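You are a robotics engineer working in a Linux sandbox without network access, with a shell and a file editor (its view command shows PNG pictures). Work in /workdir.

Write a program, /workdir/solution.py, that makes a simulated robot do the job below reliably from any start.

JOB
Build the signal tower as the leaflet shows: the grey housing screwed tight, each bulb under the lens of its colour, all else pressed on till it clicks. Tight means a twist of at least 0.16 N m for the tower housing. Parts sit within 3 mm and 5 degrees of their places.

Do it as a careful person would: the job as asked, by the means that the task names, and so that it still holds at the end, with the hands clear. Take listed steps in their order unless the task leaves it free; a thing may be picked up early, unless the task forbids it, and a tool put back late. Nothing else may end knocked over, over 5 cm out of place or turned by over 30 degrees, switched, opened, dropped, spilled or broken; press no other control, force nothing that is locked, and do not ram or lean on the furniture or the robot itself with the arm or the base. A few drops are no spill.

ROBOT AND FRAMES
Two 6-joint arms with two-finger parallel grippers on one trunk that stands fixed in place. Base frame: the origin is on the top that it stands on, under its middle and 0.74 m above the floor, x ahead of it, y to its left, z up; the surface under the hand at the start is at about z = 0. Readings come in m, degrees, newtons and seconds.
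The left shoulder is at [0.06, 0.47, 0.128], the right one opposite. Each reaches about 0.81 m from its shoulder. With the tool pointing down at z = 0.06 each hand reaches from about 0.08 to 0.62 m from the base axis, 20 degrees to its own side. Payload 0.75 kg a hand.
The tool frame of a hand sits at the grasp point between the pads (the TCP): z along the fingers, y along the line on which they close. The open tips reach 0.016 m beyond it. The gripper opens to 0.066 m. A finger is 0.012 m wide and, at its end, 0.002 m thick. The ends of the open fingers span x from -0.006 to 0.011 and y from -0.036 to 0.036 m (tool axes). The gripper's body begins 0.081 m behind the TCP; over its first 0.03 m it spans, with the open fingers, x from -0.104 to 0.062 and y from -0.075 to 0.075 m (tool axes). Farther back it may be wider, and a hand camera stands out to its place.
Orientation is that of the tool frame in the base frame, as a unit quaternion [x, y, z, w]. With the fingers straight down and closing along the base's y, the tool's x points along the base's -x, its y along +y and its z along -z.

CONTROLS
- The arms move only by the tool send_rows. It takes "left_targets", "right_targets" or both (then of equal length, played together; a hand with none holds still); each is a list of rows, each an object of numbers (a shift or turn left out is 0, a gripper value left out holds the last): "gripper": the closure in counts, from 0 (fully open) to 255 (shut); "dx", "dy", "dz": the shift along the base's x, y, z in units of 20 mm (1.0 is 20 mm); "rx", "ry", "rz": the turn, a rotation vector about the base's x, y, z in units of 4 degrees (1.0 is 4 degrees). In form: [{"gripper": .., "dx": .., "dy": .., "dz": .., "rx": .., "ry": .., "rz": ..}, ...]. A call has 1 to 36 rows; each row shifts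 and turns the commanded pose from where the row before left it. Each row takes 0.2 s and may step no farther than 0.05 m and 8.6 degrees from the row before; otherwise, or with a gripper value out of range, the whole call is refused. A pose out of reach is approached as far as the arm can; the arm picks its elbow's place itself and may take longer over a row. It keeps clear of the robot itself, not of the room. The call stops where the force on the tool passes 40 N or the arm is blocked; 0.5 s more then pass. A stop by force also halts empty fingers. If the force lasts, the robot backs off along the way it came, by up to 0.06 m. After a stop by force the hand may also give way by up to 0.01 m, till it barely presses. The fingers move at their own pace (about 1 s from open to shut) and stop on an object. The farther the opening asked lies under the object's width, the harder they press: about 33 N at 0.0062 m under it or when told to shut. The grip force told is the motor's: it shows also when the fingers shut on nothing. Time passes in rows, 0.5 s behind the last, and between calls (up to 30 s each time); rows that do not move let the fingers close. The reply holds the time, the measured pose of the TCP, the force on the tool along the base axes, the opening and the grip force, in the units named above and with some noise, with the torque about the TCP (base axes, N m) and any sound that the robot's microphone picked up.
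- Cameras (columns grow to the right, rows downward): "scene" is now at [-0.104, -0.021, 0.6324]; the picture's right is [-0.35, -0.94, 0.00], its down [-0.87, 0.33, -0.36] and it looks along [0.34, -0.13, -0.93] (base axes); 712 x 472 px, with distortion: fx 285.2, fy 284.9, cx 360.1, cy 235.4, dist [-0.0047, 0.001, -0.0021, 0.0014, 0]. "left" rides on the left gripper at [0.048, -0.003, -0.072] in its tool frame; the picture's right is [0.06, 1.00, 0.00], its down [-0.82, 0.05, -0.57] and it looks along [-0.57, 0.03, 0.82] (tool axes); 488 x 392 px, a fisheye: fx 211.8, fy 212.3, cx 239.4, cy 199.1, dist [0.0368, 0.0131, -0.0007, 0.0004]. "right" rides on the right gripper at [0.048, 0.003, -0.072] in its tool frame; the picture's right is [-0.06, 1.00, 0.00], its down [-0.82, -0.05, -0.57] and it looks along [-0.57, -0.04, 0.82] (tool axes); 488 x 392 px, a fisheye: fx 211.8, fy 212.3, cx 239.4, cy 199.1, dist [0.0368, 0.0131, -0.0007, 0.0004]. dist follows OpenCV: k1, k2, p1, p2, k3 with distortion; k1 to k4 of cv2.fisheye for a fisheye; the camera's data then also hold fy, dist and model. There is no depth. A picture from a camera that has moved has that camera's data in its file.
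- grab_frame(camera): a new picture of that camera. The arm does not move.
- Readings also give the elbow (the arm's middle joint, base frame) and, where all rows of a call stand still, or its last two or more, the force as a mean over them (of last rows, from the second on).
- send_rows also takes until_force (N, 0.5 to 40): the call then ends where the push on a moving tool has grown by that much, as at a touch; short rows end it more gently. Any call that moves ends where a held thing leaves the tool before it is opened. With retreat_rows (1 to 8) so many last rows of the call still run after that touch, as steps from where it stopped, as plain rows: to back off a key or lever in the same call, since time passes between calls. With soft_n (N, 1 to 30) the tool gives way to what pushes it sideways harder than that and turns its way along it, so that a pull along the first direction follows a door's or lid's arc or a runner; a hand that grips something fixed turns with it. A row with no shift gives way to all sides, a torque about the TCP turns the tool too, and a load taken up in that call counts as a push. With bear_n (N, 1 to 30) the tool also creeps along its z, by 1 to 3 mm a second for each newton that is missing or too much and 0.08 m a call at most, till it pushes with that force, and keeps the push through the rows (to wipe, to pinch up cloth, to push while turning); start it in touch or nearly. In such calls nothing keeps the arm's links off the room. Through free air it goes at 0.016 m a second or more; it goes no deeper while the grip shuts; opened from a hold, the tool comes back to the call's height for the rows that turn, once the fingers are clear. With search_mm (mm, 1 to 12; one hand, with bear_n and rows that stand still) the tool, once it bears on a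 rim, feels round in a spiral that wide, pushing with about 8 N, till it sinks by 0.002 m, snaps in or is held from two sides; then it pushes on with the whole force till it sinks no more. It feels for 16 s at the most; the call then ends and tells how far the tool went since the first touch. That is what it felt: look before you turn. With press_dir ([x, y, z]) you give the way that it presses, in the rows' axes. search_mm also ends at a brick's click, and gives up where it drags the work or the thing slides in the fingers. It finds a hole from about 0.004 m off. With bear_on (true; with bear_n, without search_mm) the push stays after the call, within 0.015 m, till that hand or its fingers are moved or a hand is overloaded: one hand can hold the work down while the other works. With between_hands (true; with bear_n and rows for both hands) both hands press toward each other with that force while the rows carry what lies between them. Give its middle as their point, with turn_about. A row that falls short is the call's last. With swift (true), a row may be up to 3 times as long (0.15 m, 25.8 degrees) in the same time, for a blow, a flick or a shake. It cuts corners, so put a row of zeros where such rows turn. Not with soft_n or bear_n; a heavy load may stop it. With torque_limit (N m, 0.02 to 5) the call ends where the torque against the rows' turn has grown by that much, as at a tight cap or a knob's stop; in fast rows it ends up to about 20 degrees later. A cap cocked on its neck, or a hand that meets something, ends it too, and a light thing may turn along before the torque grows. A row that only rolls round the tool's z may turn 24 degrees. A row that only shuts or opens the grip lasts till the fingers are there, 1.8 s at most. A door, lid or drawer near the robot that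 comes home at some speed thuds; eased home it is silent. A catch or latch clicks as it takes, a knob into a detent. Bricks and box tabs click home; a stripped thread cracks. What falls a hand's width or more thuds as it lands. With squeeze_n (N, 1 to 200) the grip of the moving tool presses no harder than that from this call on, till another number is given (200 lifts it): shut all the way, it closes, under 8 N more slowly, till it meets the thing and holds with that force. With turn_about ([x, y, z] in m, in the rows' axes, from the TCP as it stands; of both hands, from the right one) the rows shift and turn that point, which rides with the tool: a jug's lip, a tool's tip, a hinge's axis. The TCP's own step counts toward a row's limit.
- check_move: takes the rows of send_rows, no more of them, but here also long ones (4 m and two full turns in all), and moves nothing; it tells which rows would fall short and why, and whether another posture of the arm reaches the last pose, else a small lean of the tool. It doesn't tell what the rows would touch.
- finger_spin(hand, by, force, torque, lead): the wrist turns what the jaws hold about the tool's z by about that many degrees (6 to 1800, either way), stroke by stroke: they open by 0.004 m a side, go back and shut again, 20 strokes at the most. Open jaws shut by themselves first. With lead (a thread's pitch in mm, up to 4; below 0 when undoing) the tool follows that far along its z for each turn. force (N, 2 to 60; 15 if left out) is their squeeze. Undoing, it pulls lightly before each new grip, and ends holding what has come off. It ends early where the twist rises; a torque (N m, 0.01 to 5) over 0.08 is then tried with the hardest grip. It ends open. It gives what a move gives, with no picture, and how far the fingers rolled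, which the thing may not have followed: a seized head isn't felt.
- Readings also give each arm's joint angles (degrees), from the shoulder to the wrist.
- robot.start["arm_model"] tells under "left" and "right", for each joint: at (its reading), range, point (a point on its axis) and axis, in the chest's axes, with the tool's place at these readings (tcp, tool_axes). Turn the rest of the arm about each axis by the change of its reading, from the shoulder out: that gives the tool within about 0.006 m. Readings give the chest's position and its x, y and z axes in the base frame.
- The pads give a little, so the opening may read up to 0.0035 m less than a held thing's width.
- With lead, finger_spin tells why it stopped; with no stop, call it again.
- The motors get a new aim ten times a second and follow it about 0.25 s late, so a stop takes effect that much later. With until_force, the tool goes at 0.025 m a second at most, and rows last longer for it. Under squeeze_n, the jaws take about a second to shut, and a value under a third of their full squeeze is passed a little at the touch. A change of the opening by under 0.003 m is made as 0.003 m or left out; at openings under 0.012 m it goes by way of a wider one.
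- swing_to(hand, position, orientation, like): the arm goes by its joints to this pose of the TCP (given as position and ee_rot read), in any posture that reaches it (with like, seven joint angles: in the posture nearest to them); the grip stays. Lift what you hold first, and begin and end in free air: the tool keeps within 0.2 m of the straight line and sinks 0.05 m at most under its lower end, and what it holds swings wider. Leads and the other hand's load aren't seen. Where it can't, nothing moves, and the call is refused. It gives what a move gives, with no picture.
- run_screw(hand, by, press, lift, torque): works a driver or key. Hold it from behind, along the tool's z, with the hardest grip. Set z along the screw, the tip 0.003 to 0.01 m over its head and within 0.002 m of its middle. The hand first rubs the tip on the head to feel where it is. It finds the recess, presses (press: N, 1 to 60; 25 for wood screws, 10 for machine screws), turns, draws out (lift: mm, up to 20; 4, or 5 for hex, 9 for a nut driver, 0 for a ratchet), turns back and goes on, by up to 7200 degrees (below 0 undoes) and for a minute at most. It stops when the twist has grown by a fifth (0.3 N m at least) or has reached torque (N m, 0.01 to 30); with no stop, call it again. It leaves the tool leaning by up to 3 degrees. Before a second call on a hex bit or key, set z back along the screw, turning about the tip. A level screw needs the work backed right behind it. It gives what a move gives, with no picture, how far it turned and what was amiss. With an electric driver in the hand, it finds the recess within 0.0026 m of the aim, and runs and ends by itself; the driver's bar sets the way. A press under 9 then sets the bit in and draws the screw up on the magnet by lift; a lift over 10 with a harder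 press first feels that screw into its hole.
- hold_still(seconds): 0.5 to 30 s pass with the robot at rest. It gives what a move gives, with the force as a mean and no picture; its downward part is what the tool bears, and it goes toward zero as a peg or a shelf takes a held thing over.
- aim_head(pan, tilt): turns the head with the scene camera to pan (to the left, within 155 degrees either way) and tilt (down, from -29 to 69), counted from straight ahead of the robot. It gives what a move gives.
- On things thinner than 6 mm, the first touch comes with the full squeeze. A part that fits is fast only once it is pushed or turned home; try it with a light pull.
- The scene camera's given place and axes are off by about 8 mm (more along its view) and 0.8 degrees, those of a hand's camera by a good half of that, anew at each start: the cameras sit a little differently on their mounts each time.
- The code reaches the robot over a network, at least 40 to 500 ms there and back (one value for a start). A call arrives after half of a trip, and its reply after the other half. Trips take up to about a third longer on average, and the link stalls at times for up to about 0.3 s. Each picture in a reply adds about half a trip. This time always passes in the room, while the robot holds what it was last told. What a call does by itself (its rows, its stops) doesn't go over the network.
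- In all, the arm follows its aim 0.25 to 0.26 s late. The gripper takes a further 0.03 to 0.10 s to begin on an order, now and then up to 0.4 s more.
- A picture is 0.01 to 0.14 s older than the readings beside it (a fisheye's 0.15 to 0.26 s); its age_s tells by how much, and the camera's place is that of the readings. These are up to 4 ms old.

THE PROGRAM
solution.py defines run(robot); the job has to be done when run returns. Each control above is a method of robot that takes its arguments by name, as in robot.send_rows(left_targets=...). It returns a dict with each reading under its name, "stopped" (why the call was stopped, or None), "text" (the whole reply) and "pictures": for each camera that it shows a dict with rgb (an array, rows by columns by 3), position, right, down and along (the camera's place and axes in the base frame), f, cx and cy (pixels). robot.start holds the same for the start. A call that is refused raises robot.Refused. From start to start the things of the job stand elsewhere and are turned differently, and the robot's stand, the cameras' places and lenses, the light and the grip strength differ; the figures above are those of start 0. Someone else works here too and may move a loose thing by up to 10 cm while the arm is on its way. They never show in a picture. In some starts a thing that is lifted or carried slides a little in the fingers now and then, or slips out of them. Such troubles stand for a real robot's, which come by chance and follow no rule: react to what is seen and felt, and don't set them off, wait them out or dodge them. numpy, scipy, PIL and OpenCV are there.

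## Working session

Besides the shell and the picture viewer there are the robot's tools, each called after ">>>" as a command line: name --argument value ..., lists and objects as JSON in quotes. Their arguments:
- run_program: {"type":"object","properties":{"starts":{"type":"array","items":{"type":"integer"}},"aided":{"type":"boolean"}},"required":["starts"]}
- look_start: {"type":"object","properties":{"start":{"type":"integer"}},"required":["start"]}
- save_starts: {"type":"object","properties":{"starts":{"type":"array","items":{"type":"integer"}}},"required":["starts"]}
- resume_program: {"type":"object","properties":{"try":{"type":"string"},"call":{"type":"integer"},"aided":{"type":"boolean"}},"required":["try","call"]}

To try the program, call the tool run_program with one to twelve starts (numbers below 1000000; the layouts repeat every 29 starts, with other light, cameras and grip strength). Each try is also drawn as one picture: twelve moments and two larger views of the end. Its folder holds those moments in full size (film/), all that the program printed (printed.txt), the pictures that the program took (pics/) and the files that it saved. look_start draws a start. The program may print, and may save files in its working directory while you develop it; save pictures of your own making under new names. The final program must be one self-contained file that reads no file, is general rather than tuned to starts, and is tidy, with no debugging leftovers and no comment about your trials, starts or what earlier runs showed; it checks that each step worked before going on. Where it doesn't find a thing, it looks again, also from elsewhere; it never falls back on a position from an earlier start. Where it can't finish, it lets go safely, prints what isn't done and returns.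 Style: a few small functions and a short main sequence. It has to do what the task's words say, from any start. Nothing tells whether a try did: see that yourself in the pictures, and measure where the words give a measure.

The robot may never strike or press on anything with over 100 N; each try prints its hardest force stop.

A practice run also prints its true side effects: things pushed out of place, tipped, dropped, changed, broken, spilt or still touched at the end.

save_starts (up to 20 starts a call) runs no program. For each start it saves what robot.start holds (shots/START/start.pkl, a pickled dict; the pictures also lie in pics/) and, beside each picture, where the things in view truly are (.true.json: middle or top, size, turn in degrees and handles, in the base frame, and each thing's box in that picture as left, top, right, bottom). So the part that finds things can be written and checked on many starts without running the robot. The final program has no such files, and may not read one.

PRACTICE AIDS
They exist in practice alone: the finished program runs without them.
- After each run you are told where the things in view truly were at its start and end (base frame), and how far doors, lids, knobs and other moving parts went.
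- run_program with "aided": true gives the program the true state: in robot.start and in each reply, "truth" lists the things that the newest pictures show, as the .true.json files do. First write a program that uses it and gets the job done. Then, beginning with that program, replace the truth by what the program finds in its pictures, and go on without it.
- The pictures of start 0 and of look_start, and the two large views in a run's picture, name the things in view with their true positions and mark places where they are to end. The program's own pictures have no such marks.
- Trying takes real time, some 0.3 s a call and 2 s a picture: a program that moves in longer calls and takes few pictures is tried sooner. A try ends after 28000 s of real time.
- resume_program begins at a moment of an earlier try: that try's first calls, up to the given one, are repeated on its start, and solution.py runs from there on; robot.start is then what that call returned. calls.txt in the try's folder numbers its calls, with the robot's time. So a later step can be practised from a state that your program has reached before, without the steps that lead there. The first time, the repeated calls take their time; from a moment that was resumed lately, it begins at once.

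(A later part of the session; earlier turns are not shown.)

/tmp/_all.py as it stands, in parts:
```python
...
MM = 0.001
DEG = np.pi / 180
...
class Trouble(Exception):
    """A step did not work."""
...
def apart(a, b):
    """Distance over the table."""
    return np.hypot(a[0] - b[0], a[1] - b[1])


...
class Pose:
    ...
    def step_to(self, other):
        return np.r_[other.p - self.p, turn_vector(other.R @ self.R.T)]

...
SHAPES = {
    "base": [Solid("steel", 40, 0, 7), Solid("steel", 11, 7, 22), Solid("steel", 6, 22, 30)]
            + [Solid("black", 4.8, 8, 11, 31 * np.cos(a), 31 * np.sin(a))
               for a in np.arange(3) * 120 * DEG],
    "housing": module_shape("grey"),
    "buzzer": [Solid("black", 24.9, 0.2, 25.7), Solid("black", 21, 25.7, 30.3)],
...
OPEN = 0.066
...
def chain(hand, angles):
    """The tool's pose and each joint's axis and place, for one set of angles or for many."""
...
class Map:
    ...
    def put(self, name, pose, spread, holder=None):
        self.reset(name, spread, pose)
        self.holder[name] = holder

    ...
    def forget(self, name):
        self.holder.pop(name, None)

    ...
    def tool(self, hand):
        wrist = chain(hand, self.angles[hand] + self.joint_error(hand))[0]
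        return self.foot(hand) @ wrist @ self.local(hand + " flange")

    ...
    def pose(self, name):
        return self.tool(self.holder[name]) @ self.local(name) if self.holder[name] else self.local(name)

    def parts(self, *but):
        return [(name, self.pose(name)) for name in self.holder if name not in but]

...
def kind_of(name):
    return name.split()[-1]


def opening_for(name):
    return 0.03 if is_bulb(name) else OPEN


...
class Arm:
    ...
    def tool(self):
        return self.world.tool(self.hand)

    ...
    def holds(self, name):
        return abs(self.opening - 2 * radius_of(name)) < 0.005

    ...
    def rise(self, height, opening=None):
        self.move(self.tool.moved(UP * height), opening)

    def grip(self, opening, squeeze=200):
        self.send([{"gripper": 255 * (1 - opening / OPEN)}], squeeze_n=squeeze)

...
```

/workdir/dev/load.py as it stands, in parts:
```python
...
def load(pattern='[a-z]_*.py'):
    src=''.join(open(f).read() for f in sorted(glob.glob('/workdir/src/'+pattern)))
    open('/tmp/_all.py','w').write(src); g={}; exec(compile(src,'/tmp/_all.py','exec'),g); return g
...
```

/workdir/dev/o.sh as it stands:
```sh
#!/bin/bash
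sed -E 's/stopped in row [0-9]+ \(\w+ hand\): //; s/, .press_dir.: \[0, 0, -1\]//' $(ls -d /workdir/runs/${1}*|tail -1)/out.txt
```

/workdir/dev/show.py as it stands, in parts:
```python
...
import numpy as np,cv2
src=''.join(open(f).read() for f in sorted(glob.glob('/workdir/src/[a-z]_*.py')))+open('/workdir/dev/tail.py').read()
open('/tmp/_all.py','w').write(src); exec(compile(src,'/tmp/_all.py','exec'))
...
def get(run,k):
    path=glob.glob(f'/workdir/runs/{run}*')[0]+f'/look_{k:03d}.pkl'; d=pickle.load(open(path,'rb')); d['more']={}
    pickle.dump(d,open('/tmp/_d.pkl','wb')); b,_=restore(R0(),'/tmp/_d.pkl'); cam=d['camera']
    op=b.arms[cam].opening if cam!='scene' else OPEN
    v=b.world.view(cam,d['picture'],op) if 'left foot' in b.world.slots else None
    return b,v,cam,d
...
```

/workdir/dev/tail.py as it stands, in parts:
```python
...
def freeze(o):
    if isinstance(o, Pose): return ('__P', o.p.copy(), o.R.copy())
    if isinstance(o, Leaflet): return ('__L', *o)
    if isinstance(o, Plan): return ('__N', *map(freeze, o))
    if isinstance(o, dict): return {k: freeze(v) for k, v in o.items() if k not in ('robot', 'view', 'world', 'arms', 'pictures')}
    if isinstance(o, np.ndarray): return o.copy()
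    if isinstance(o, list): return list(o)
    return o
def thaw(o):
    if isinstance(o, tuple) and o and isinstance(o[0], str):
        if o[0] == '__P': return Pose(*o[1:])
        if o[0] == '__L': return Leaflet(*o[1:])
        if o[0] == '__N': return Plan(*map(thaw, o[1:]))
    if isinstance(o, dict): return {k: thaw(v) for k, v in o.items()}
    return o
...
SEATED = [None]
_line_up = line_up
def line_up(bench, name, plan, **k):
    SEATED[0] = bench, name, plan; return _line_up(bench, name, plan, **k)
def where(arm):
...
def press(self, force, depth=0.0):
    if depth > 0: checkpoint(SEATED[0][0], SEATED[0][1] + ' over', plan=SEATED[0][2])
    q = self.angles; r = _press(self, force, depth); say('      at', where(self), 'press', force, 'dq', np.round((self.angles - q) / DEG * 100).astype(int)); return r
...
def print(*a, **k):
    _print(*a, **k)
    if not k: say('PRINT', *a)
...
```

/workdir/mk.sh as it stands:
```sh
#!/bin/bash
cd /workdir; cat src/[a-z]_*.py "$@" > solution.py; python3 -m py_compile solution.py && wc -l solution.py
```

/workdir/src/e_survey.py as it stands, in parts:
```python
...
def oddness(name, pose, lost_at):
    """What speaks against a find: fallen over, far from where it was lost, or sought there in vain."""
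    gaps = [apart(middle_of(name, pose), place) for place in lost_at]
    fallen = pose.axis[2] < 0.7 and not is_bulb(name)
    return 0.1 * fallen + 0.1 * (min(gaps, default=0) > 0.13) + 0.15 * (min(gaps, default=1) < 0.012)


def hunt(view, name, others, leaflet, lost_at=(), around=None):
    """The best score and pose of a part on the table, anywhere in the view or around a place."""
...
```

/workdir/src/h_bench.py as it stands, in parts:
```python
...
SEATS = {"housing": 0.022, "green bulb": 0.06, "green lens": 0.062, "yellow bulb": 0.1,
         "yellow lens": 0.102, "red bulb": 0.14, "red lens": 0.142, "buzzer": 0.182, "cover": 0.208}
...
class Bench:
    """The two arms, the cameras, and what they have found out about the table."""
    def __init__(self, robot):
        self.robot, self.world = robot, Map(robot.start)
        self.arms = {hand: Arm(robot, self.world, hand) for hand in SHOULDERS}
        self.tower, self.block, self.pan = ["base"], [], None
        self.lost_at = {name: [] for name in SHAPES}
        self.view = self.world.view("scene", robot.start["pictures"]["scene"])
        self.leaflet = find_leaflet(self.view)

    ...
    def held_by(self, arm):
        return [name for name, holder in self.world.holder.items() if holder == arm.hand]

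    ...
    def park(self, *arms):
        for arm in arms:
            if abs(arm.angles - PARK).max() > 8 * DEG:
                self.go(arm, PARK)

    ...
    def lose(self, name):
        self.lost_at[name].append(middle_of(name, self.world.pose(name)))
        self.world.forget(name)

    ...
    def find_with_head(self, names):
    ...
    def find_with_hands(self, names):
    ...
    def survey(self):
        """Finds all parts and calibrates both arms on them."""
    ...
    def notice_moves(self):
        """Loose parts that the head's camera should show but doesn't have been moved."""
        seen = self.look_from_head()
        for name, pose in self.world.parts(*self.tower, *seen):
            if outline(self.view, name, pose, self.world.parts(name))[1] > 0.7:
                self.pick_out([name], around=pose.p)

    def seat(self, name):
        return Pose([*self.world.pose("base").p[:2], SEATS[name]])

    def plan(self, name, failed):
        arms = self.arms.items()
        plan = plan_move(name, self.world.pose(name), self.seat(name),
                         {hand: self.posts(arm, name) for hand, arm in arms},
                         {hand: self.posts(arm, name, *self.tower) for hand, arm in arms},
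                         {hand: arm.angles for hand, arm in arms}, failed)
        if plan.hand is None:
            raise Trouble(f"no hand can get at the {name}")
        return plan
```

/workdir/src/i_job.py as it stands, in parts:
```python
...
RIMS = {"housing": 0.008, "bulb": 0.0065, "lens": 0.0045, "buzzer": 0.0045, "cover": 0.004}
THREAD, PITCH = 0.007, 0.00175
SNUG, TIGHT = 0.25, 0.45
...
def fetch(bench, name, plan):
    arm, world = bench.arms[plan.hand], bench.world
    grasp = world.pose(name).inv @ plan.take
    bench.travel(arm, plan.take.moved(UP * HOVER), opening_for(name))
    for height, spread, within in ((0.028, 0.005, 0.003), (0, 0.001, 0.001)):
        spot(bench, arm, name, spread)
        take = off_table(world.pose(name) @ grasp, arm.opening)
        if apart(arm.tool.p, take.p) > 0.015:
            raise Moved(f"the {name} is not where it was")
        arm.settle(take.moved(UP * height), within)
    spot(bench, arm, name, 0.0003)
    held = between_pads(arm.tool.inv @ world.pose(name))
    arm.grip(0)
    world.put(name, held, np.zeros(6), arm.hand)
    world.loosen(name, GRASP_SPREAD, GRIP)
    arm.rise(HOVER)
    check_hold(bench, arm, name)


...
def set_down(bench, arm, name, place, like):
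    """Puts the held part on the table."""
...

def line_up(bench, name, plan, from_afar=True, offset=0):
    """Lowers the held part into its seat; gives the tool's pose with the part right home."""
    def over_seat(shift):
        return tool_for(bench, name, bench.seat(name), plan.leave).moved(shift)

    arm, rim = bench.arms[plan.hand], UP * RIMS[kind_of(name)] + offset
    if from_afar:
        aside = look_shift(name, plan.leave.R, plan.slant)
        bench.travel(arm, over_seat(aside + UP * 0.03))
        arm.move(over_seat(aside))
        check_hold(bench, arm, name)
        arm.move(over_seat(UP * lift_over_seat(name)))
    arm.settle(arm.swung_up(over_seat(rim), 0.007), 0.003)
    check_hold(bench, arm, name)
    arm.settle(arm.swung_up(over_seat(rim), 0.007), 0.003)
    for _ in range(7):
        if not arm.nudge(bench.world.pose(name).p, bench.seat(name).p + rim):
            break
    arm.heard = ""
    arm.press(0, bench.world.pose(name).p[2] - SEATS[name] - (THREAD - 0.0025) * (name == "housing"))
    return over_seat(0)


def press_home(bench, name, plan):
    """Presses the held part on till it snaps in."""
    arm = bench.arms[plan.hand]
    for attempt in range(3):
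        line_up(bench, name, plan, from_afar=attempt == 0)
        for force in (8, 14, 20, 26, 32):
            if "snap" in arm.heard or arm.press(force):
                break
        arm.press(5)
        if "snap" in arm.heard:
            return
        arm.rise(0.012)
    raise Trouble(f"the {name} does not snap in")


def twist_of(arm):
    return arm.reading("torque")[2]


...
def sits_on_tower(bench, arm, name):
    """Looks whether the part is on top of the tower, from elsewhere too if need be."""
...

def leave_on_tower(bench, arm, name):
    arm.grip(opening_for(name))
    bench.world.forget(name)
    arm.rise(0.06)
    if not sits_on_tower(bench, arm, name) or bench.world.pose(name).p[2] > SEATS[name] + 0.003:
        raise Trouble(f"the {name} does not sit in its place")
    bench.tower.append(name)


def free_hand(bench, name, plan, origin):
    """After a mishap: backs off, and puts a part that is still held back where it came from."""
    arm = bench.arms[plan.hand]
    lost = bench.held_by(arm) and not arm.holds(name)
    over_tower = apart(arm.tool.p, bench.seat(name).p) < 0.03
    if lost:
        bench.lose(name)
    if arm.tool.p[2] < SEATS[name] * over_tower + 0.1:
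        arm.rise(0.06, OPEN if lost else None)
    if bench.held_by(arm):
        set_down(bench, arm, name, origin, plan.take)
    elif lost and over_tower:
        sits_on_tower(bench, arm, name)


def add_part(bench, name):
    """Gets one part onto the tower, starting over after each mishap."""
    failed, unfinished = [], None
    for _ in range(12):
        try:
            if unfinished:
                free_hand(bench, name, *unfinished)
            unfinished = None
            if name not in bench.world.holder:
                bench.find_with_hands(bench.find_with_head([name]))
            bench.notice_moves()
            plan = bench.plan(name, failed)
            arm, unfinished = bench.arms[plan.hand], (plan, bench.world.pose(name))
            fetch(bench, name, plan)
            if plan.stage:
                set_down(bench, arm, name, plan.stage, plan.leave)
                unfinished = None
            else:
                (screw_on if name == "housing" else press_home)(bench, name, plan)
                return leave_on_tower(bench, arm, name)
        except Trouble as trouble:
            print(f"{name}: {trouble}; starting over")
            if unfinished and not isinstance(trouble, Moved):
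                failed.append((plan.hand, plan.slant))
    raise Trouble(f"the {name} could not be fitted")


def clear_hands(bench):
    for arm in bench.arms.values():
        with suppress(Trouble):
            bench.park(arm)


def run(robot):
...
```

```bash
cd /workdir && dev/o.sh 016 | grep -B1 "== checkpoint" | grep LOOK | grep -v held | cut -c1-220; python3 - <<'E'
s=open('/workdir/src/e_survey.py').read()
s=s.replace("0.1 * (min(gaps, default=0) > 0.13)","0.05 * (min(gaps, default=0) > 0.13)")
open('/workdir/src/e_survey.py','w').write(s)
s=open('/workdir/src/i_job.py').read()
i,j=s.index("def press_home("),s.index("def twist_of(")
s=s[:i]+'''def press_home(bench, name, plan):
    """Presses the held part on, harder and harder, till it snaps in; off a rim it tries again."""
    arm = bench.arms[plan.hand]
    for attempt, offset in enumerate(OFFSETS):
        line_up(bench, name, plan, attempt == 0, offset)
        for force in PRESSES:
            on_rim = bench.world.pose(name).p[2] > SEATS[name] + RIMS[kind_of(name)] - 0.0005
            if "snap" in arm.heard or on_rim and force > PRESSES[1 + attempt // 2] or arm.press(force):
                break
        arm.press(5)
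        if "snap" in arm.heard:
            return
        arm.rise(0.01)
    raise Trouble(f"the {name} does not snap in")


'''+s[j:]
s=s.replace("THREAD, PITCH =","""OFFSETS = np.array([[0, 0, 0], [0, 0, 0], [1.3, 0, 0], [-0.7, 1.1, 0], [-0.7, -1.1, 0]]) * MM
PRESSES = (8, 14, 20, 26, 32)
THREAD, PITCH =""")
s=s.replace("""    arm.grip(0)
    world.put(name, held, np.zeros(6), arm.hand)""","""    arm.grip(0)
    bench.taken_from[name] = world.pose(name), take
    world.put(name, held, np.zeros(6), arm.hand)""")
i=s.index("def leave_on_tower(")
s=s[:i]+'''def leave_on_tower(bench, arm, name):
    arm.grip(opening_for(name))
    bench.world.forget(name)
    arm.rise(0.06)
    if not sits_on_tower(bench, arm, name) or bench.world.pose(name).p[2] > SEATS[name] + 0.005:
        raise Trouble(f"the {name} does not sit in its place")
    bench.tower.append(name)


def back_off(bench, arm):
    """After a mishap: lifts the hand clear, and puts what it still holds back where it came from."""
    over_tower = apart(arm.tool.p, bench.seat("cover").p) < 0.03
    dropped = [name for name in bench.held_by(arm) if not arm.holds(name)]
    for name in dropped:
        bench.lose(name)
    if arm.tool.p[2] < 0.11 + SEATS.get(bench.tower[-1], 0) * over_tower:
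        arm.rise(0.06, OPEN if dropped else None)
    for name in bench.held_by(arm):
        set_down(bench, arm, name, *bench.taken_from[name])
    if dropped and over_tower:
        sits_on_tower(bench, arm, dropped[0])


def try_part(bench, name, failed):
    """Moves a part to the tower, or to a better place on the table; gives whether it is fitted."""
    if name not in bench.world.holder:
        bench.find_with_hands(bench.find_with_head([name]))
    bench.notice_moves()
    plan = bench.plan(name, failed)
    arm = bench.arms[plan.hand]
    failed.append((plan.hand, plan.slant))
    fetch(bench, name, plan)
    if plan.stage:
        set_down(bench, arm, name, plan.stage, plan.leave)
        failed.pop()
    else:
        (screw_on if name == "housing" else press_home)(bench, name, plan)
        leave_on_tower(bench, arm, name)


def add_part(bench, name):
    """Gets one part onto the tower, starting over after each mishap."""
    failed = []
    for _ in range(10):
        try:
            try_part(bench, name, failed)
        except Trouble as trouble:
            print(f"Mishap: {trouble}.")
            if isinstance(trouble, Moved):
                failed.pop()
            for arm in bench.arms.values():
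                with suppress(Trouble):
                    back_off(bench, arm)
        if name in bench.tower:
            return
    raise Trouble(f"the {name} could not be fitted")


def clear_hands(bench):
    for arm in bench.arms.values():
        with suppress(Trouble):
            bench.park(arm)


def run(robot):
    bench = Bench(robot)
    try:
        bench.survey()
        for name in SEATS:
            add_part(bench, name)
        print("The signal tower is built.")
    except (Trouble, robot.Refused) as trouble:
        print(f"Stopped: {trouble}. Not fitted: {', '.join(n for n in SEATS if n not in bench.tower)}.")
    clear_hands(bench)
'''
s=s.replace("""    if name not in bench.world.holder:
        bench.find_with_hands(""","""    for arm in bench.arms.values():
        if bench.held_by(arm):
            back_off(bench, arm)
    if name not in bench.world.holder:
        bench.find_with_hands(""")
s=s.replace("def line_up(bench, name, plan, from_afar=True, offset=0):","def line_up(bench, name, plan, from_afar=True, offset=0.0):")
open('/workdir/src/i_job.py','w').write(s)
s=open('/workdir/src/h_bench.py').read()
s=s.replace("self.lost_at = {name: [] for name in SHAPES}","self.lost_at, self.taken_from = {name: [] for name in SHAPES}, {}")
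s=s.replace("""        if plan.hand is None:
""","""        if plan.hand is None:
            self.lose(name)
""")
open('/workdir/src/h_bench.py','w').write(s)
s=open('/workdir/dev/tail.py').read()
s=s.replace("def line_up(bench, name, plan, **k):\n    SEATED[0] = bench, name, plan; return _line_up(bench, name, plan, **k)","def line_up(bench, name, plan, *a, **k):\n    SEATED[0] = bench, name, plan; return _line_up(bench, name, plan, *a, **k)")
s=s.replace("    if isinstance(o, list): return list(o)\n","    if isinstance(o, list): return list(o)\n    if type(o) is tuple: return ('__T', *map(freeze, o))\n")
s=s.replace("        if o[0] == '__L':","        if o[0] == '__T': return tuple(map(thaw, o[1:]))\n        if o[0] == '__L':")
open('/workdir/dev/tail.py','w').write(s)
E
./mk.sh dev/tail.py; cat > dev/t_find.py <<'E'
import sys; sys.path.insert(0,'/workdir/dev'); from show import *
b,v,cam,d=get('022',28); w=b.world; w.forget('housing'); t=time.time()
print(hunt(v,'housing',w.parts(),b.leaflet,[np.array([.226,-.083,0])])[1].p, hunt(v,'housing',w.parts(),b.leaflet,[np.array([.226,-.083,0])])[0],time.time()-t)
E
python3 dev/t_find.py; python3 dev/t_survey.py "range(32)" | grep -o '^[0-9]* \|![a-z ]*[0-9./]*' | tr '\n' ' '
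```

```text
  #21 LOOK right 0.1s rl:0.94 gl:0.94 yl:0.90 bas:0.99 rb:0.97 gb:0.97 hou:0.96 fin:0.83
  #83 LOOK left 0.2s rl:0.88 gl:0.94 yl:0.97 hou:0.94[ 3.   0.6 -0. ]tilt 0.0/0.0 rb:0.96 bas:1.00 gb:0.77 yb:0.89 fin:0.94
  #114 LOOK left 0.2s gl:0.95 gb:0.89[3.3 1.1 1.3]tilt 0.1/0.0 hou:1.00[ 3.2  0.9 -0.3]tilt 0.2/0.0 rb:0.90 cov:0.75
  #143 LOOK left 0.1s gl:0.84[ 2.9  1.3 -0. ]tilt 0.2/0.0 rl:0.93 bas:0.90 rb:1.00 cov:0.86
  #174 LOOK left 0.2s gl:0.90[ 3.3  1.3 -1. ]tilt 0.1/0.0 yb:0.86[3.2 1.7 1.2]tilt 0.3/0.0 hou:0.82 bas:0.90 rb:0.95 cov:0.81
  #204 LOOK left 0.2s yl:0.93[3.4 1.6 0. ]tilt 0.1/0.0 rl:0.93 bas:0.88 rb:1.00 fin:0.99
  #230 LOOK left 0.1s yl:0.70[ 3.5  1.5 -0.6]tilt 0.1/0.0 rl:0.77 rb:1.00[3.8 1.7 1.4]tilt 0.2/0.0 bas:1.00
  #258 LOOK left 0.1s rl:0.87[3.5 1.7 0.1]tilt 0.3/0.0 buz:0.99 fin:1.00
  #285 LOOK left 0.1s buz:0.95[3.5 1.6 0.1]tilt 0.2/0.0 fin:0.99
1838 solution.py
[ 0.16 -0.03 -0.  ] 0.7806697371248501 9.070290327072144
0  1  2  3  4  5  6  7  !yellow bulb 0.52/269 8  9  10  11  12  13  14  15  16  17  18  19  20  21  !red lens 0.00/999 22  23  !red lens 0.50/6 24  25  26  !green lens 0.67/6 27  28  !red lens 0.08/11 29  !yellow lens 0.16/284 30  31  
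```

>>> run_program --starts '[12]' --aided true

```text
start 12: the program ran to its end; ended at 669 s after 362 calls; force stops 0; side effects: none; picture: runs/023_start12/film.png
truly, at the start (base frame, m): tower housing middle [0.22, -0.079, 0.023], turned 10.0 degrees; green bulb middle [0.185, 0.128, 0.008], turned -93.0 degrees; green lens middle [0.36, -0.078, 0.023], turned 33.0 degrees; yellow bulb middle [0.139, 0.338, 0.008], turned 111.0 degrees; yellow lens middle [0.341, 0.29, 0.023], turned -159.0 degrees; red bulb middle [0.267, 0.263, 0.008], turned -145.0 degrees; red lens middle [0.263, 0.15, 0.023], turned -169.0 degrees; tower buzzer middle [0.032, 0.335, 0.016], turned 45.0 degrees; tower cover middle [0.298, -0.282, 0.009], turned -90.0 degrees; signal tower leaflet middle [0.532, 0.178, 0.133], turned -94.0 degrees; bulb block middle [0.19, 0.265, 0.008], turned -90.0 degrees
truly, at the end (base frame, m): tower housing middle [0.17, 0.05, 0.045], turned 177.0 degrees; green lens middle [0.17, 0.05, 0.085], turned 63.0 degrees; yellow lens middle [0.17, 0.05, 0.125], turned 156.0 degrees; red lens middle [0.17, 0.05, 0.165], turned -169.0 degrees; tower buzzer middle [0.032, 0.335, 0.016], turned 45.0 degrees; tower cover middle [0.298, -0.282, 0.009], turned -90.0 degrees; bulb block middle [0.19, 0.265, 0.008], turned -90.0 degrees; signal tower leaflet middle [0.532, 0.178, 0.133], turned -94.0 degrees
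Mishap: the buzzer is not where it was.
Mishap: the buzzer is not where it was.
Mishap: the buzzer is not where it was.
Mishap: the buzzer is not where it was.
Mishap: the buzzer is not where it was.
Mishap: the buzzer is not where it was.
Mishap: the buzzer is not where it was.
Mishap: the buzzer is not where it was.
Mishap: the buzzer is not where it was.
Mishap: the buzzer is not where it was.
Stopped: the buzzer could not be fitted. Not fitted: buzzer, cover.
```

```bash
cd /workdir; cat > dev/s.sh <<'E'
#!/bin/bash
/workdir/dev/o.sh $1 | awk '/nudge miss/{sub(/ *nudge miss was /,"");sub(/ dq.*/,"");printf "%s",$0;n=1;next} / at .*press/{if(n){print "";n=0}; sub(/ *at /,"");sub(/ dq.*/,"");gsub(/  +/," ");printf "  %s;",$0;p=1;next} /PLAN|PRINT|heard|END|Error|Traceback|force|block/{if(/heard/&&!/force/){sub(/.*heard/,"HEARD");printf " %s",$0;next}; if(p||n)print "";p=0;n=0;print substr($0,1,170)}'
E
chmod +x dev/s.sh; dev/s.sh 023
```

```text
PLAN housing at [226.1 -82.8   0. ] right 0 cost 1.2 None 0.0s
[-0.5  1.2][-0.6  0.3][-0.5  0.1]
  [-0.4 -0.2 6.1] tilt [0.1 0.4] press 0;
PLAN green bulb at [188.9 108.7   8. ] left 90 cost 3.2 [340.   22.8   8. ] 0.5s
PLAN green bulb at [343.9  23.9   8. ] left 58 cost 1.1 None 0.0s
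[0.1 0.8][-1.2  0.4][-0.2 -0. ]
  [-0.4 0.2 2.3] tilt [ 0.5 -0.5] press 0;  [-0.3 -0. 2.2] tilt [ 0.6 -0.4] press 8;  [-0.3 -0. 2.1] tilt [ 0.6 -0.4] press 14;  [-0.2 0.1 2.1] tilt [ 0.5 -0.5] press 20; HEARD: snap  [-0.2 0.3 1.4] tilt [ 0.3 -0.6] press 26;  [-0.1 0.1 1.2] tilt [ 0.2 -0.6] press 5;
PLAN green lens at [364.2 -81.3   0. ] right -15 cost 0.2 None 0.1s
[-0.2 -1.1][0.5 0.7][0.1 0.3]
  [ 0.2 -0.2 1.6] tilt [0.1 0.4] press 0;  [ 0.4 -0.2 1.3] tilt [0. 0.4] press 8; HEARD: snap  [ 0.3 -0.9 0.4] tilt [0. 0.5] press 14;  [ 0.3 -1. 0.4] tilt [0. 0.5] press 5;
PLAN yellow bulb at [135.4 351.1   8. ] left -58 cost 3.0 None 0.0s
[ 0.5 -0.3][ 0.4 -0.2]
  [-1.3 -1.8 6.6] tilt [0.9 0.3] press 0;  [-1.4 -1.6 2.6] tilt [0.8 0. ] press 8; HEARD: snap  [-1.5 -2. 1.6] tilt [ 0.6 -0.1] press 14;  [-1.4 -2.1 1.5] tilt [ 0.6 -0.1] press 5;
PLAN yellow lens at [344.5 287.7   0. ] left 0 cost 0.2 None 0.0s
[ 0.8 -1.9][-0.   0.2]
  [ 0.3 -0.6 4. ] tilt [-0. -0.] press 0;  [ 0.7 -0.6 1.8] tilt [ 0.1 -0.2] press 8;  [ 0.7 -0.6 1.8] tilt [ 0.1 -0.2] press 14;  [ 0.7 -0.5 1.7] tilt [ 0.1 -0.2] press 20; HEARD: snap  [ 0.8 -0.7 0.7] tilt [ 0.1 -0.2] press 26;  [ 0.9 -0.9 0.6] tilt [ 0.2 -0.1] press 5;
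PLAN red bulb at [256.6 251.1   8. ] left -52 cost 1.1 None 0.0s
[-0.3  2.1][ 0.9 -3.2][-0.2  0.3]
  [ 0.2 -2.1 3.1] tilt [ 0.4 -0. ] press 0;  [ 0.1 -2.1 2.9] tilt [ 0.2 -0. ] press 8;  [ 0.1 -2. 2.9] tilt [ 0.2 -0.1] press 14; HEARD: snap, pop  [ 0.1 -1.4 1.8] tilt [ 0.1 -0.1] press 20;  [ 0.2 -1.4 1.6] tilt [ 0.4 -0.3] press 5; HEARD: snap
PLAN red lens at [266.3 147.2  -0. ] left 0 cost 0.1 None 0.0s
[0.9 0.3][0.8 0.4][-0.3 -0.1]
  [ 0.3 -0.6 3.7] tilt [-0.1 -0.2] press 0;  [ 0.5 -0.9 1.7] tilt [-0.1 -0.3] press 8;  [ 0.4 -0.7 1.5] tilt [-0.1 -0.3] press 14; HEARD: snap  [ 0.8 -0.6 0.6] tilt [-0. -0.4] press 20;  [ 0.8 -0.5 0.5] tilt [ 0.1 -0.5] press 5;
PLAN buzzer at [ 34.  331.8   0. ] left 30 cost 0.8 None 0.0s
PRINT Mishap: the buzzer is not where it was.
PLAN buzzer at [ 34.  331.5  -0. ] left 30 cost 0.8 None 0.0s
PRINT Mishap: the buzzer is not where it was.
PLAN buzzer at [ 34.  331.5  -0. ] left 30 cost 0.8 None 0.0s
PRINT Mishap: the buzzer is not where it was.
PLAN buzzer at [ 34.  331.5  -0. ] left 30 cost 0.8 None 0.0s
PRINT Mishap: the buzzer is not where it was.
PLAN buzzer at [ 34.  331.5  -0. ] left 30 cost 0.8 None 0.0s
PRINT Mishap: the buzzer is not where it was.
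PLAN buzzer at [ 34.  331.5  -0. ] left 30 cost 0.8 None 0.0s
PRINT Mishap: the buzzer is not where it was.
PLAN buzzer at [ 33.9 331.5  -0. ] left 30 cost 0.8 None 0.0s
PRINT Mishap: the buzzer is not where it was.
PLAN buzzer at [ 34.  331.5  -0. ] left 30 cost 0.8 None 0.0s
PRINT Mishap: the buzzer is not where it was.
PLAN buzzer at [ 34.  331.6  -0. ] left 30 cost 0.8 None 0.0s
PRINT Mishap: the buzzer is not where it was.
PLAN buzzer at [ 33.9 331.6  -0. ] left 30 cost 0.8 None 0.0s
PRINT Mishap: the buzzer is not where it was.
PRINT Stopped: the buzzer could not be fitted. Not fitted: buzzer, cover.
END real 1748
```

```bash
cd /workdir; dev/o.sh 023 | awk '/PLAN red bulb/,/PLAN red lens/' | tail -32 | cut -c1-200; dev/o.sh 023 | awk '/PLAN buzzer/{n++} n==1' | cut -c1-200; dev/o.sh 023 | grep "press 0 dq"
```

```text
      miss [ 0.2  0.9 -4.7] dq [11 34 28  5 17 -6] q [-61  -7 112 -50  45  71] sync 
  #218 t396 l 6r follow<move  F [ 0.6 -3.5  1.9] Tz -0.16 w 14.8 
      miss [-0.8  0.2  0.7] dq [ -8 -13   0  11   8 -26] q [-61  -5 116 -55  41  78] sync 
  #219 LOOK left 0.2s yl:0.95[ 3.3 -2.9  0.1]tilt 0.3/0.0 rb:0.92[ 3.6 -3.6  0.3]tilt 0.5/1.0 | held rb [ 3.5  0.  11.9] sl -50.9 y -0.0 slip 0.89 0.0
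  #220 t398 l 4r follow<move  F [ 0.   0.2 -1.5] Tz 0.10 w 14.8 
      miss [ 1.4  1.6 -2.2] dq [ 24   4  22  24   4 -15] q [-60  -6 117 -54  43  78] sync 
  #221 t400 l 4r follow<move  F [-2.5  1.1 -2.4] Tz 0.16 w 14.8 
      miss [-0.7 -0.2  0.8] dq [-11  -6 -14  26  10 -33] q [-60  -5 120 -59  40  84] sync 
  #222 LOOK left 0.3s yl:0.93[ 3.3 -2.9  0.1]tilt 0.2/0.0 gl:0.92 rb:0.88[ 3.1 -3.6  0.5]tilt 1.0/1.0 | held rb [ 3.5  0.  11.9] sl -50.7 y 0.1 slip 0.84 0.0
  #223 t402 l 3r nudge<line_up  F [ 1.1 -1.6 -0.1] Tz -0.01 w 14.8 
      nudge miss was [-0.3  2.1] dq [ -13   32  -52 -124  -46   30]
  #224 t403 l 3r nudge<line_up  F [-0.4  0.5 -2. ] Tz 0.18 w 14.8 
      nudge miss was [ 0.9 -3.2] dq [ -1  -2   1 163  62 -35]
      nudge miss was [-0.2  0.3] dq none
== checkpoint red bulb over call 224 t 403 real 1105
  #225 t405 l 4r press<line_up  F [-3.5  0.1  3.4] Tz 0.13 w 14.8 
      at [ 0.2 -2.1  3.1] tilt [ 0.4 -0. ] press 0 dq [ -1 178  -9 -98 -24  45]
  #226 t406 l 2r press<press_home  F [ 1.  -5.8 13.9] Tz 0.01 w 14.8 
      at [ 0.1 -2.1  2.9] tilt [ 0.2 -0. ] press 8 dq [-2  3 -3 10  3 17]
  #227 t407 l 2r press<press_home  F [ 0.5 -5.7 19.9] Tz -0.03 w 14.8 
      at [ 0.1 -2.   2.9] tilt [ 0.2 -0.1] press 14 dq [ -2  -3   2   6  -4 -15]
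  #228 t409 l 2r press<press_home  F [  2.2 -10.6  25.4] Tz 0.05 w 14.8  heard: snap, pop
      at [ 0.1 -1.4  1.8] tilt [ 0.1 -0.1] press 20 dq [ 0  1 15 -1 -8 26]
  #229 t410 l 2r press<press_home  F [ 1.8 -4.  10.4] Tz -0.15 w 14.8 
      at [ 0.2 -1.4  1.6] tilt [ 0.4 -0.3] press 5 dq [  9  10 -11   6  20 -32]
  #230 t411 l 1r grip<try_part  F [-1.2 -1.3  5.2] Tz 0.16 w 29.6  heard: snap
  #231 t413 l 7r follow<move  F [-1.4  2.1 -2.2] Tz 0.04 w 29.6 
      miss [ 1.1  0.7 -1. ] dq [ 32   7  20 -52  10  81] q [-60  -7 112 -49  47  71] sync 
  #232 LOOK left 0.1s yl:0.79[ 3.4 -2.9  0. ]tilt 0.2/0.0 rb:0.83[ 3.2 -3.4  0.4]tilt 0.3/0.0
== checkpoint red lens call 232 t 413 real 1145
  #233 LOOK scene 0.2s yl:1.00 gl:0.77 rb:1.00[ 3.3 -3.   0.8]tilt 0.3/0.0 hou:0.79 bas:0.97 buz:0.79 cov:1.00
PLAN red lens at [266.3 147.2  -0. ] left 0 cost 0.1 None 0.0s
PLAN buzzer at [ 34.  331.8   0. ] left 30 cost 0.8 None 0.0s
  #264 t466 l 20r follow<go  F [0.4 0.2 0.4] Tz -0.04 w 65.7 
      miss [ 2.  -0.6  2.7] dq [ 34 -84  -6  34  19  46] q [-103  -12  135    1   87    2] sync 
  #265 LOOK left 0.1s buz:0.68[ 2.  -3.3 -0.8]tilt 0.0/0.0 fin:0.99
  #266 t469 l 7r follow<move  F [0.5 2.3 0.7] Tz 0.04 w 65.7 
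      miss [-0.8  0.6  0.4] dq [-20 -20   9 -13   3 -25] q [-103   -5  139    1   76    2] sync 
  #267 LOOK left 0.1s buz:0.67[ 2.  -3.5 -0.8]tilt 0.0/0.0 fin:1.00
  #268 t471 l 6r follow<move  F [-1.1  1.9  0.8] Tz -0.06 w 65.7 
      miss [ 0.7 -0.9  0.1] dq [ 3  0 -9 26 -3  6] q [-103    0  141    1   69    2] sync 
  #269 t473 l 3r follow<move  F [1.5 3.3 0.8] Tz -0.01 w 65.7 
      miss [ 0.3  0.3 -0.9] dq [  0   1  18   8 -32  10] q [-103    0  141    1   69    2] sync 
  #270 LOOK left 0.1s buz:0.62[ 2.  -3.5 -0.8]tilt 0.0/0.0 fin:0.98
PRINT Mishap: the buzzer is not where it was.
  #271 t475 l 7r follow<move  F [-0.9 -0.1 -1.6] Tz -0.03 w 65.7 
      miss [ 0.1  0.5 -1.3] dq [  0  39   7   0 -10  10] q [-103  -10  137    1   83    2] sync 
  #272 t480 l 18r follow<go  F [-0.5  0.5 -0.4] Tz -0.03 w 65.7 
      miss [-0.3 -1.4  0.1] dq [-17  25 -20 -20  41 -25] q [  0 -25 110   0  95   0] sync 
  #273 LOOK scene 0.1s rl:1.00[ 3.1 -2.7 -0.7]tilt 0.3/0.0 yl:0.98 gl:0.83 hou:0.94 bas:0.98 cov:1.00
  #274 LOOK scene 0.1s rl:1.00[ 3.1 -2.8 -0.7]tilt 0.3/0.0 yl:0.98 gl:0.82 hou:0.93 bas:0.98 buz:0.79[ 2.  -3.5 -0.9]tilt 0.0/0.0 cov:1.00
      at [-0.4 -0.2  6.1] tilt [0.1 0.4] press 0 dq [  5  99  21 -15 -23  17]
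      at [-0.4  0.2  2.3] tilt [ 0.5 -0.5] press 0 dq [ 11 163   6 -31  -2   3]
      at [ 0.2 -0.2  1.6] tilt [0.1 0.4] press 0 dq [ -4 130 -10   5  12  -7]
      at [-1.3 -1.8  6.6] tilt [0.9 0.3] press 0 dq [  0 131   1 -88  14  13]
      at [ 0.3 -0.6  4. ] tilt [-0. -0.] press 0 dq [  0  97   1   2 -25   1]
      at [ 0.2 -2.1  3.1] tilt [ 0.4 -0. ] press 0 dq [ -1 178  -9 -98 -24  45]
      at [ 0.3 -0.6  3.7] tilt [-0.1 -0.2] press 0 dq [  0 110 -14  12   0  11]
```

```bash
cd /workdir && cat > dev/t_raw2.py <<'E'
import sys; sys.path.insert(0,'/workdir/dev'); from show import *
run=sys.argv[1]; M=pickle.load(open(glob.glob(f'runs/{run}*/moves.pkl')[0],'rb'))
f=lambda v:' '.join('%+5.2f'%x for x in v/DEG)
for lo,hi in eval(sys.argv[2]):
  prev=None
  for m in M:
    if lo<=m['n']<=hi:
        print(m['n'],m['who'][:5],'| dcmd',f(m['cmd']-prev['cmd']) if prev else '', '| dq',f(m['q']-m['q0']),'| cmd-q',f(m['cmd']-m['q']), '| gap',f(m['q0']-prev['q']) if prev else '')
    prev=m
  print()
E
python3 dev/t_raw2.py 023 "[(220,229)]"; dev/o.sh 023 | grep -n "checkpoint.*over"
```

```text
220 follo | dcmd +1.22 -1.16 +1.12 +0.37 +0.99 +0.49 | dq +1.24 -0.80 +0.87 +0.90 +0.97 -0.14 | cmd-q -0.20 -0.87 -0.44 -0.53 -0.16 +0.87 | gap +0.26 -0.27 +0.47 -0.36 +0.01 +0.62
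221 follo | dcmd -0.11 +0.86 +2.75 -4.59 -2.59 +5.96 | dq -0.35 +0.78 +2.50 -4.47 -2.52 +5.78 | cmd-q +0.04 -0.79 -0.20 -0.65 -0.23 +1.04 | gap +0.00 +0.00 +0.00 +0.00 +0.00 +0.00
223 nudge | dcmd -0.00 -0.01 +0.01 -0.94 -0.25 -0.02 | dq -0.13 +0.32 -0.51 -1.25 -0.46 +0.31 | cmd-q -0.06 -0.83 -0.19 -0.20 -0.01 +0.28 | gap +0.23 -0.29 +0.51 -0.14 -0.01 +0.43
224 nudge | dcmd -0.00 +0.00 +0.00 +1.25 +0.48 +0.01 | dq -0.00 -0.02 +0.00 +1.64 +0.62 -0.37 | cmd-q -0.06 -0.81 -0.19 -0.59 -0.16 +0.65 | gap +0.00 +0.00 +0.00 +0.00 +0.00 +0.00
225 press | dcmd +0.01 +2.75 -0.00 +0.00 +0.01 +0.00 | dq -0.00 +1.79 -0.10 -0.99 -0.24 +0.46 | cmd-q -0.05 +0.15 -0.10 +0.40 +0.08 +0.19 | gap +0.00 +0.00 +0.00 +0.00 +0.00 +0.00
226 press | dcmd +0.00 +0.64 +0.72 +0.87 +0.08 -0.01 | dq -0.02 +0.03 -0.03 +0.10 +0.03 +0.17 | cmd-q -0.02 +0.76 +0.66 +1.17 +0.14 +0.01 | gap +0.00 +0.00 +0.00 +0.00 +0.00 +0.00
227 press | dcmd +0.01 +0.58 +0.53 +0.66 +0.07 -0.02 | dq -0.02 -0.03 +0.02 +0.06 -0.04 -0.15 | cmd-q -0.00 +1.37 +1.17 +1.77 +0.25 +0.14 | gap +0.00 +0.00 +0.00 +0.00 +0.00 +0.00
228 press | dcmd +0.01 +0.52 +0.53 +0.66 +0.07 -0.02 | dq -0.00 +0.01 +0.15 -0.01 -0.08 +0.26 | cmd-q +0.01 +1.89 +1.54 +2.44 +0.40 -0.14 | gap +0.00 +0.00 +0.00 +0.00 +0.00 +0.00
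229 press | dcmd +0.00 -1.37 -1.37 -1.60 -0.15 -0.01 | dq +0.09 +0.10 -0.11 +0.06 +0.20 -0.32 | cmd-q -0.07 +0.41 +0.28 +0.78 +0.05 +0.17 | gap +0.00 +0.00 +0.00 +0.00 +0.00 +0.00

69:== checkpoint housing over call 42 t 91 real 226
169:== checkpoint green bulb over call 108 t 214 real 558
227:== checkpoint green lens over call 140 t 266 real 711
277:== checkpoint yellow bulb over call 168 t 313 real 836
323:== checkpoint yellow lens over call 194 t 355 real 964
377:== checkpoint red bulb over call 224 t 403 real 1105
431:== checkpoint red lens over call 254 t 451 real 1248
```

```bash
cd /workdir && cat > dev/t_gap.py <<'E'
import sys; sys.path.insert(0,'/workdir/dev'); from show import *
for run in sys.argv[1:]:
  M=pickle.load(open(glob.glob(f'runs/{run}*/moves.pkl')[0],'rb')); last={}; out=[]
  for m in M:
    h=m['hand']; p=last.get(h)
    if p and abs(m['q0']-p['q']).max()>1e-6:
        a,b=chain(h,p['q'])[0],chain(h,m['q0'])[0]; d=a.step_to(b)
        out.append('%d%s %s %s base %s'%(m['n'],h[0],np.round(d[:3]@a.R*1e3,1),np.round(d[3:]@a.R/DEG,1),np.round(d[:3]*1e3,1)))
    last[h]=m
  print(run); print('\n'.join(out[::4]))
E
python3 dev/t_gap.py 023 016
```

```text
023
7l [1.  0.3 0.2] [ 0.1  0.1 -0. ] base [-0.2  1.   0.2]
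16r [-0.1  0.1 -0.2] [ 0.2 -0.  -0.1] base [-0.   0.2  0.1]
25r [-0.   0.2 -0.3] [ 0.1 -0.1 -0. ] base [-0.2  0.1  0.3]
38r [-0.1  0.  -0. ] [-0.  0. -0.] base [ 0.  -0.1  0. ]
74l [2.2 0.1 0.5] [-0.1  0.   0.1] base [ 0.5  2.2 -0.4]
84l [ 1.9 -0.4  0.1] [-0.1  0.1  0.1] base [-0.2  1.9  0. ]
98l [ 1.8  0.5 -0.3] [-0.3 -0.2 -0.2] base [ 0.7  1.6 -0.5]
119l [-0.4 -0.1 -1.1] [ 0.  -0.1 -0. ] base [1.1 0.1 0.4]
132r [-0.3  0.3 -0.1] [-0.  -0.1 -0.1] base [0.  0.4 0.2]
152l [0.9 0.2 0.5] [-0.   0.1  0.1] base [-0.1  1.1  0.1]
164l [ 2.2 -1.7 -0.9] [-0.   0.1  0. ] base [ 1.7  2.1 -1.2]
181l [0.7 0.2 0.2] [-0.2 -0.   0. ] base [-0.4  0.6 -0.1]
193l [ 1.5 -0.2  0.1] [-0.1 -0.  -0. ] base [-0.5  1.5 -0.1]
214l [-0.9 -0.5 -0.8] [-0.  -0.1  0. ] base [1.3 0.1 0.1]
234l [ 2.2 -0.8 -1.2] [-0.1  0.1  0.1] base [ 0.1  2.5 -0.8]
246l [1.8 0.1 0.1] [-0.   0.1  0. ] base [-0.2  1.7 -0.1]
266l [ 1.6 -0.7  1.1] [-0.   0.1 -0.1] base [-0.   2.1 -0.2]
279l [ 1.7 -0.6  0.8] [-0.1  0.   0.1] base [0.1 2.  0.1]
291l [ 1.6 -0.6  0.8] [-0.1  0.1  0.1] base [0.1 1.8 0.1]
310l [ 1.7 -1.   0.6] [-0.   0.   0.1] base [-0.4  2.   0.2]
322l [ 1.  -0.6  0.6] [-0.   0.   0.4] base [-0.1  1.3  0. ]
335l [ 1.6 -0.6  0.8] [-0.1  0.1  0.1] base [0.1 1.9 0.1]
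351l [ 1.6 -0.4  0.6] [-0.   0.1  0.1] base [0.2 1.8 0.3]
016
7l [-0.7 -1.1  0.1] [0.1 0.1 0.1] base [-0.6 -1.2 -0.1]
16r [-0.1 -0.1 -0. ] [ 0. -0. -0.] base [0.1 0.1 0. ]
26l [-1.1 -1.1 -0.1] [0.1 0.1 0.1] base [-0.5 -1.5  0.1]
38l [-1.7  1.3 -0.2] [ 0.  -0.1  0.1] base [-1.5  1.6  0.2]
90l [-2.5  1.3 -1.1] [ 0.1 -0.   0. ] base [-2.7  1.1 -0.9]
104l [-1.  -1.3 -0.1] [ 0.1  0.1 -0. ] base [-1.5 -0.3  0.8]
125l [-1.3 -1.4 -0.1] [0.1 0.2 0.1] base [-1.1 -1.6  0.1]
145l [-1.  -1.4  0.2] [0.  0.1 0. ] base [-1.1 -1.3 -0.2]
157l [-1.9 -1.1  0.3] [ 0.1  0.1 -0.1] base [-1.9 -0.7  0.8]
178l [-0.3 -0.8  0.2] [ 0.1  0.1 -0. ] base [-0.2 -0.9 -0.2]
190l [-1.3 -1.4  0.1] [0.1 0.1 0.1] base [-1.1 -1.5 -0.1]
210l [-1.1 -1.7 -0.8] [0.1 0.1 0. ] base [-1.8 -0.8  0.8]
223l [-1.3  0.6  0.6] [ 0. -0.  0.] base [ 0.1  0.7 -1.4]
238l [-0.9  1.2  0.1] [-0. -0. -0.] base [-0.5  1.3 -0.4]
260l [-2.9 -0.7 -0.5] [0.1 0.2 0.1] base [-2.9 -0.8 -0.3]
270l [-1.4 -1.3  0.2] [0.1 0.2 0.1] base [-0.6 -1.8 -0.5]
290r [ 0.3 -0.4 -0.2] [-0.  -0.2  0. ] base [ 0.2 -0.4  0.3]
301r [-0.1  0.  -0.2] [ 0.1 -0.1  0.1] base [-0.1 -0.1  0.2]
```

```bash
cd /workdir && cat dev/replay.py; cat > dev/t_gap2.py <<'E'
import sys; sys.path.insert(0,'/workdir/dev'); from show import *
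for run in sys.argv[1:]:
  M=pickle.load(open(glob.glob(f'runs/{run}*/moves.pkl')[0],'rb')); last={}; A={'left':[],'right':[]}
  for m in M:
    h=m['hand']; p=last.get(h)
    if p and abs(m['q0']-p['q']).max()>1e-6:
        a,b=chain(h,p['q'])[0],chain(h,m['q0'])[0]; A[h].append((np.c_[np.eye(3),a.R],b.p-a.p))
    last[h]=m
  for h,L in A.items():
    X=np.vstack([l[0] for l in L]);Y=np.hstack([l[1] for l in L]); c=np.linalg.lstsq(X,Y,rcond=None)[0]
    print(run,h,len(L),c*1e3,'rms before %.2f after %.2f'%(Y.std()*1e3,(Y-X@c).std()*1e3))
E
python3 dev/t_gap2.py 023 016
```

```text
import sys,os; sys.path.insert(0,'/workdir/dev'); from show import *
import show
_k=float(os.environ.get('K',1))
for _n in SHAPES:
    if is_bulb(_n): SHAPES[_n]=[so._replace(radius=so.radius*_k,low=17+(so.low-17)*_k,high=17+(so.high-17)*_k) for so in SHAPES[_n]]
def fresh(folder,r):
    st={'pictures':{}}
    for h in SHOULDERS:
        st[h+'_position']=[0.3,SHOULDERS[h][1],0.2]; st[h+'_ee_rot']=[0,1,0,0]; cam=tool_reading(st,h)@r.rest[h]
        st['pictures'][h]=dict(position=cam.p,right=cam.R[:,0],down=cam.R[:,1],along=cam.R[:,2])
    w=Map(st)
    for h in SHOULDERS:
        w.state[w.slots[h]]=r.state[r.slots[h]]; w.cover[w.slots[h],w.slots[h]]=r.cover[r.slots[h],r.slots[h]]
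    return w
def replay(run,verbose=True,upto=9999,hook=None):
    folder=glob.glob(f'/workdir/runs/{run}*')[0]; files=sorted(glob.glob(folder+'/look_*.pkl')); w=None; truth={}; rows=[]; prev=None
    for f in files:
        k=int(f[-7:-4])
        if k>upto: break
        b,v,cam,d=get(run,k); r=b.world
        if w is None:
            w=fresh(folder,r)
        for n,h in r.holder.items():
            if n not in w.holder or (h is None and w.holder[n] is None and n not in b.tower and prev and n in prev['rest'] and np.abs(prev['rest'][n].p-r.rest[n].p).max()>1e-9):
                w.put(n,r.local(n),flat_spread(0.03,0.3*(n=='base' or is_bulb(n))))
            elif h and not w.holder[n]:
                held=between_pads(w.tool(h).inv@w.pose(n)); w.put(n,held,np.zeros(6),h); w.loosen(n,GRASP_SPREAD,GRIP)
            elif w.holder[n] and not h:
                if n in b.tower: w.put_on_base(n,SEATS[n],MOUNT_SPREAD if 'MOUNT_SPREAD' in globals() else [0.001,0.001,0.003,DEG,DEG,0])
                else: w.put(n,r.local(n),flat_spread(0.01,0.1*is_bulb(n)))
            elif h: pass
            elif n not in b.tower and prev and np.trace(r.cover[r.slots[n],r.slots[n]])>np.trace(prev['cover'][r.slots[n],r.slots[n]])+1e-9:
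                sp=np.sqrt(np.clip(np.diag(r.cover-prev['cover'])[r.slots[n]],0,1)); w.loosen(n,sp)
        prev=thaw(d['after'])
        op=b.arms[cam].opening if cam!='scene' else OPEN
        v=w.view(cam,d['picture'],op); slip=''
        for n,h in list(w.holder.items()):
            if h==cam: s=w.follow_slip(v,n,8); slip=' held %s sl %.1f slip %.2f %.1f'%((w.local(n)@(UP*GRIP_HEIGHTS[kind_of(n)]))*1e3,np.arctan2(w.local(n).axis[0], -w.local(n).axis[2]) / DEG,s[0],(s[1] or 0)*1e3)
        sc=w.observe(cam,v,cam!='scene' and op>OPEN-0.0005); truth.update(d['truth'])
        if hook: hook(k,w,v,cam,sc,b,d)
        T={n:np.array(truth[tname(n)]['centre']) for n in w.holder if tname(n) in truth}
        E={n:middle_of(n,w.pose(n))-T[n]+UP*(0.0004 if not is_bulb(n) else 0) for n in T}
        loose=[n for n in T if not w.holder[n] and n not in b.tower and not is_bulb(n)]
        if len(loose)>=3:
            X=np.array([T[n][0]+1j*T[n][1] for n in loose]); Y=np.array([E[n][0]+1j*E[n][1] for n in loose]); c=np.linalg.lstsq(np.c_[np.ones(len(X)),X],Y,rcond=None)[0]
        bt=np.round((w.pose('base').p[:2]-[0.02,0])/0.05)*0.05+[0.02,0] if 'base' in w.holder else None
        for n in T:
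            if w.holder[n]==cam or (n==b.tower[-1] and n in sc and n!='base' and cam!='scene'):
                near=apart(T[n],bt)<0.08; e=E[n].copy()
                e[:2]-=(w.pose('base').p[:2]-bt) if near else [(c[0]+c[1]*(T[n][0]+1j*T[n][1])).real,(c[0]+c[1]*(T[n][0]+1j*T[n][1])).imag]
                rows.append((k,n,near,e,bool(w.holder[n])))
                if verbose: print(k,cam[0],n,'%.2f'%sc.get(n,0),'N' if near else ' ',np.round(e*1e3,1),'tilt %.1f/%s'%(np.arccos(min(1,w.pose(n).axis[2]))/DEG,truth[tname(n)].get('tilt')),'scale %.2f'%(c[1].real*100),slip if w.holder[n] else '')
    print(run,'scale %.2f rot %.2f'%(c[1].real*100,c[1].imag/DEG),'off %.1f %.1f'%(c[0].real*1e3,c[0].imag*1e3))
    return rows
if __name__=='__main__':
    for run in sys.argv[1:]: replay(run)
023 left 74 [ 0.9   1.11 -0.77  0.82 -1.05 -0.63] rms before 0.94 after 0.18
023 right 18 [ 0.11  0.08  0.96 -0.07  0.13  0.67] rms before 0.23 after 0.19
016 left 60 [-1.37 -0.04 -0.87 -1.53  0.03 -0.95] rms before 1.00 after 0.16
016 right 11 [-0.09  0.14  0.86  0.05 -0.18  0.95] rms before 0.33 after 0.25
```

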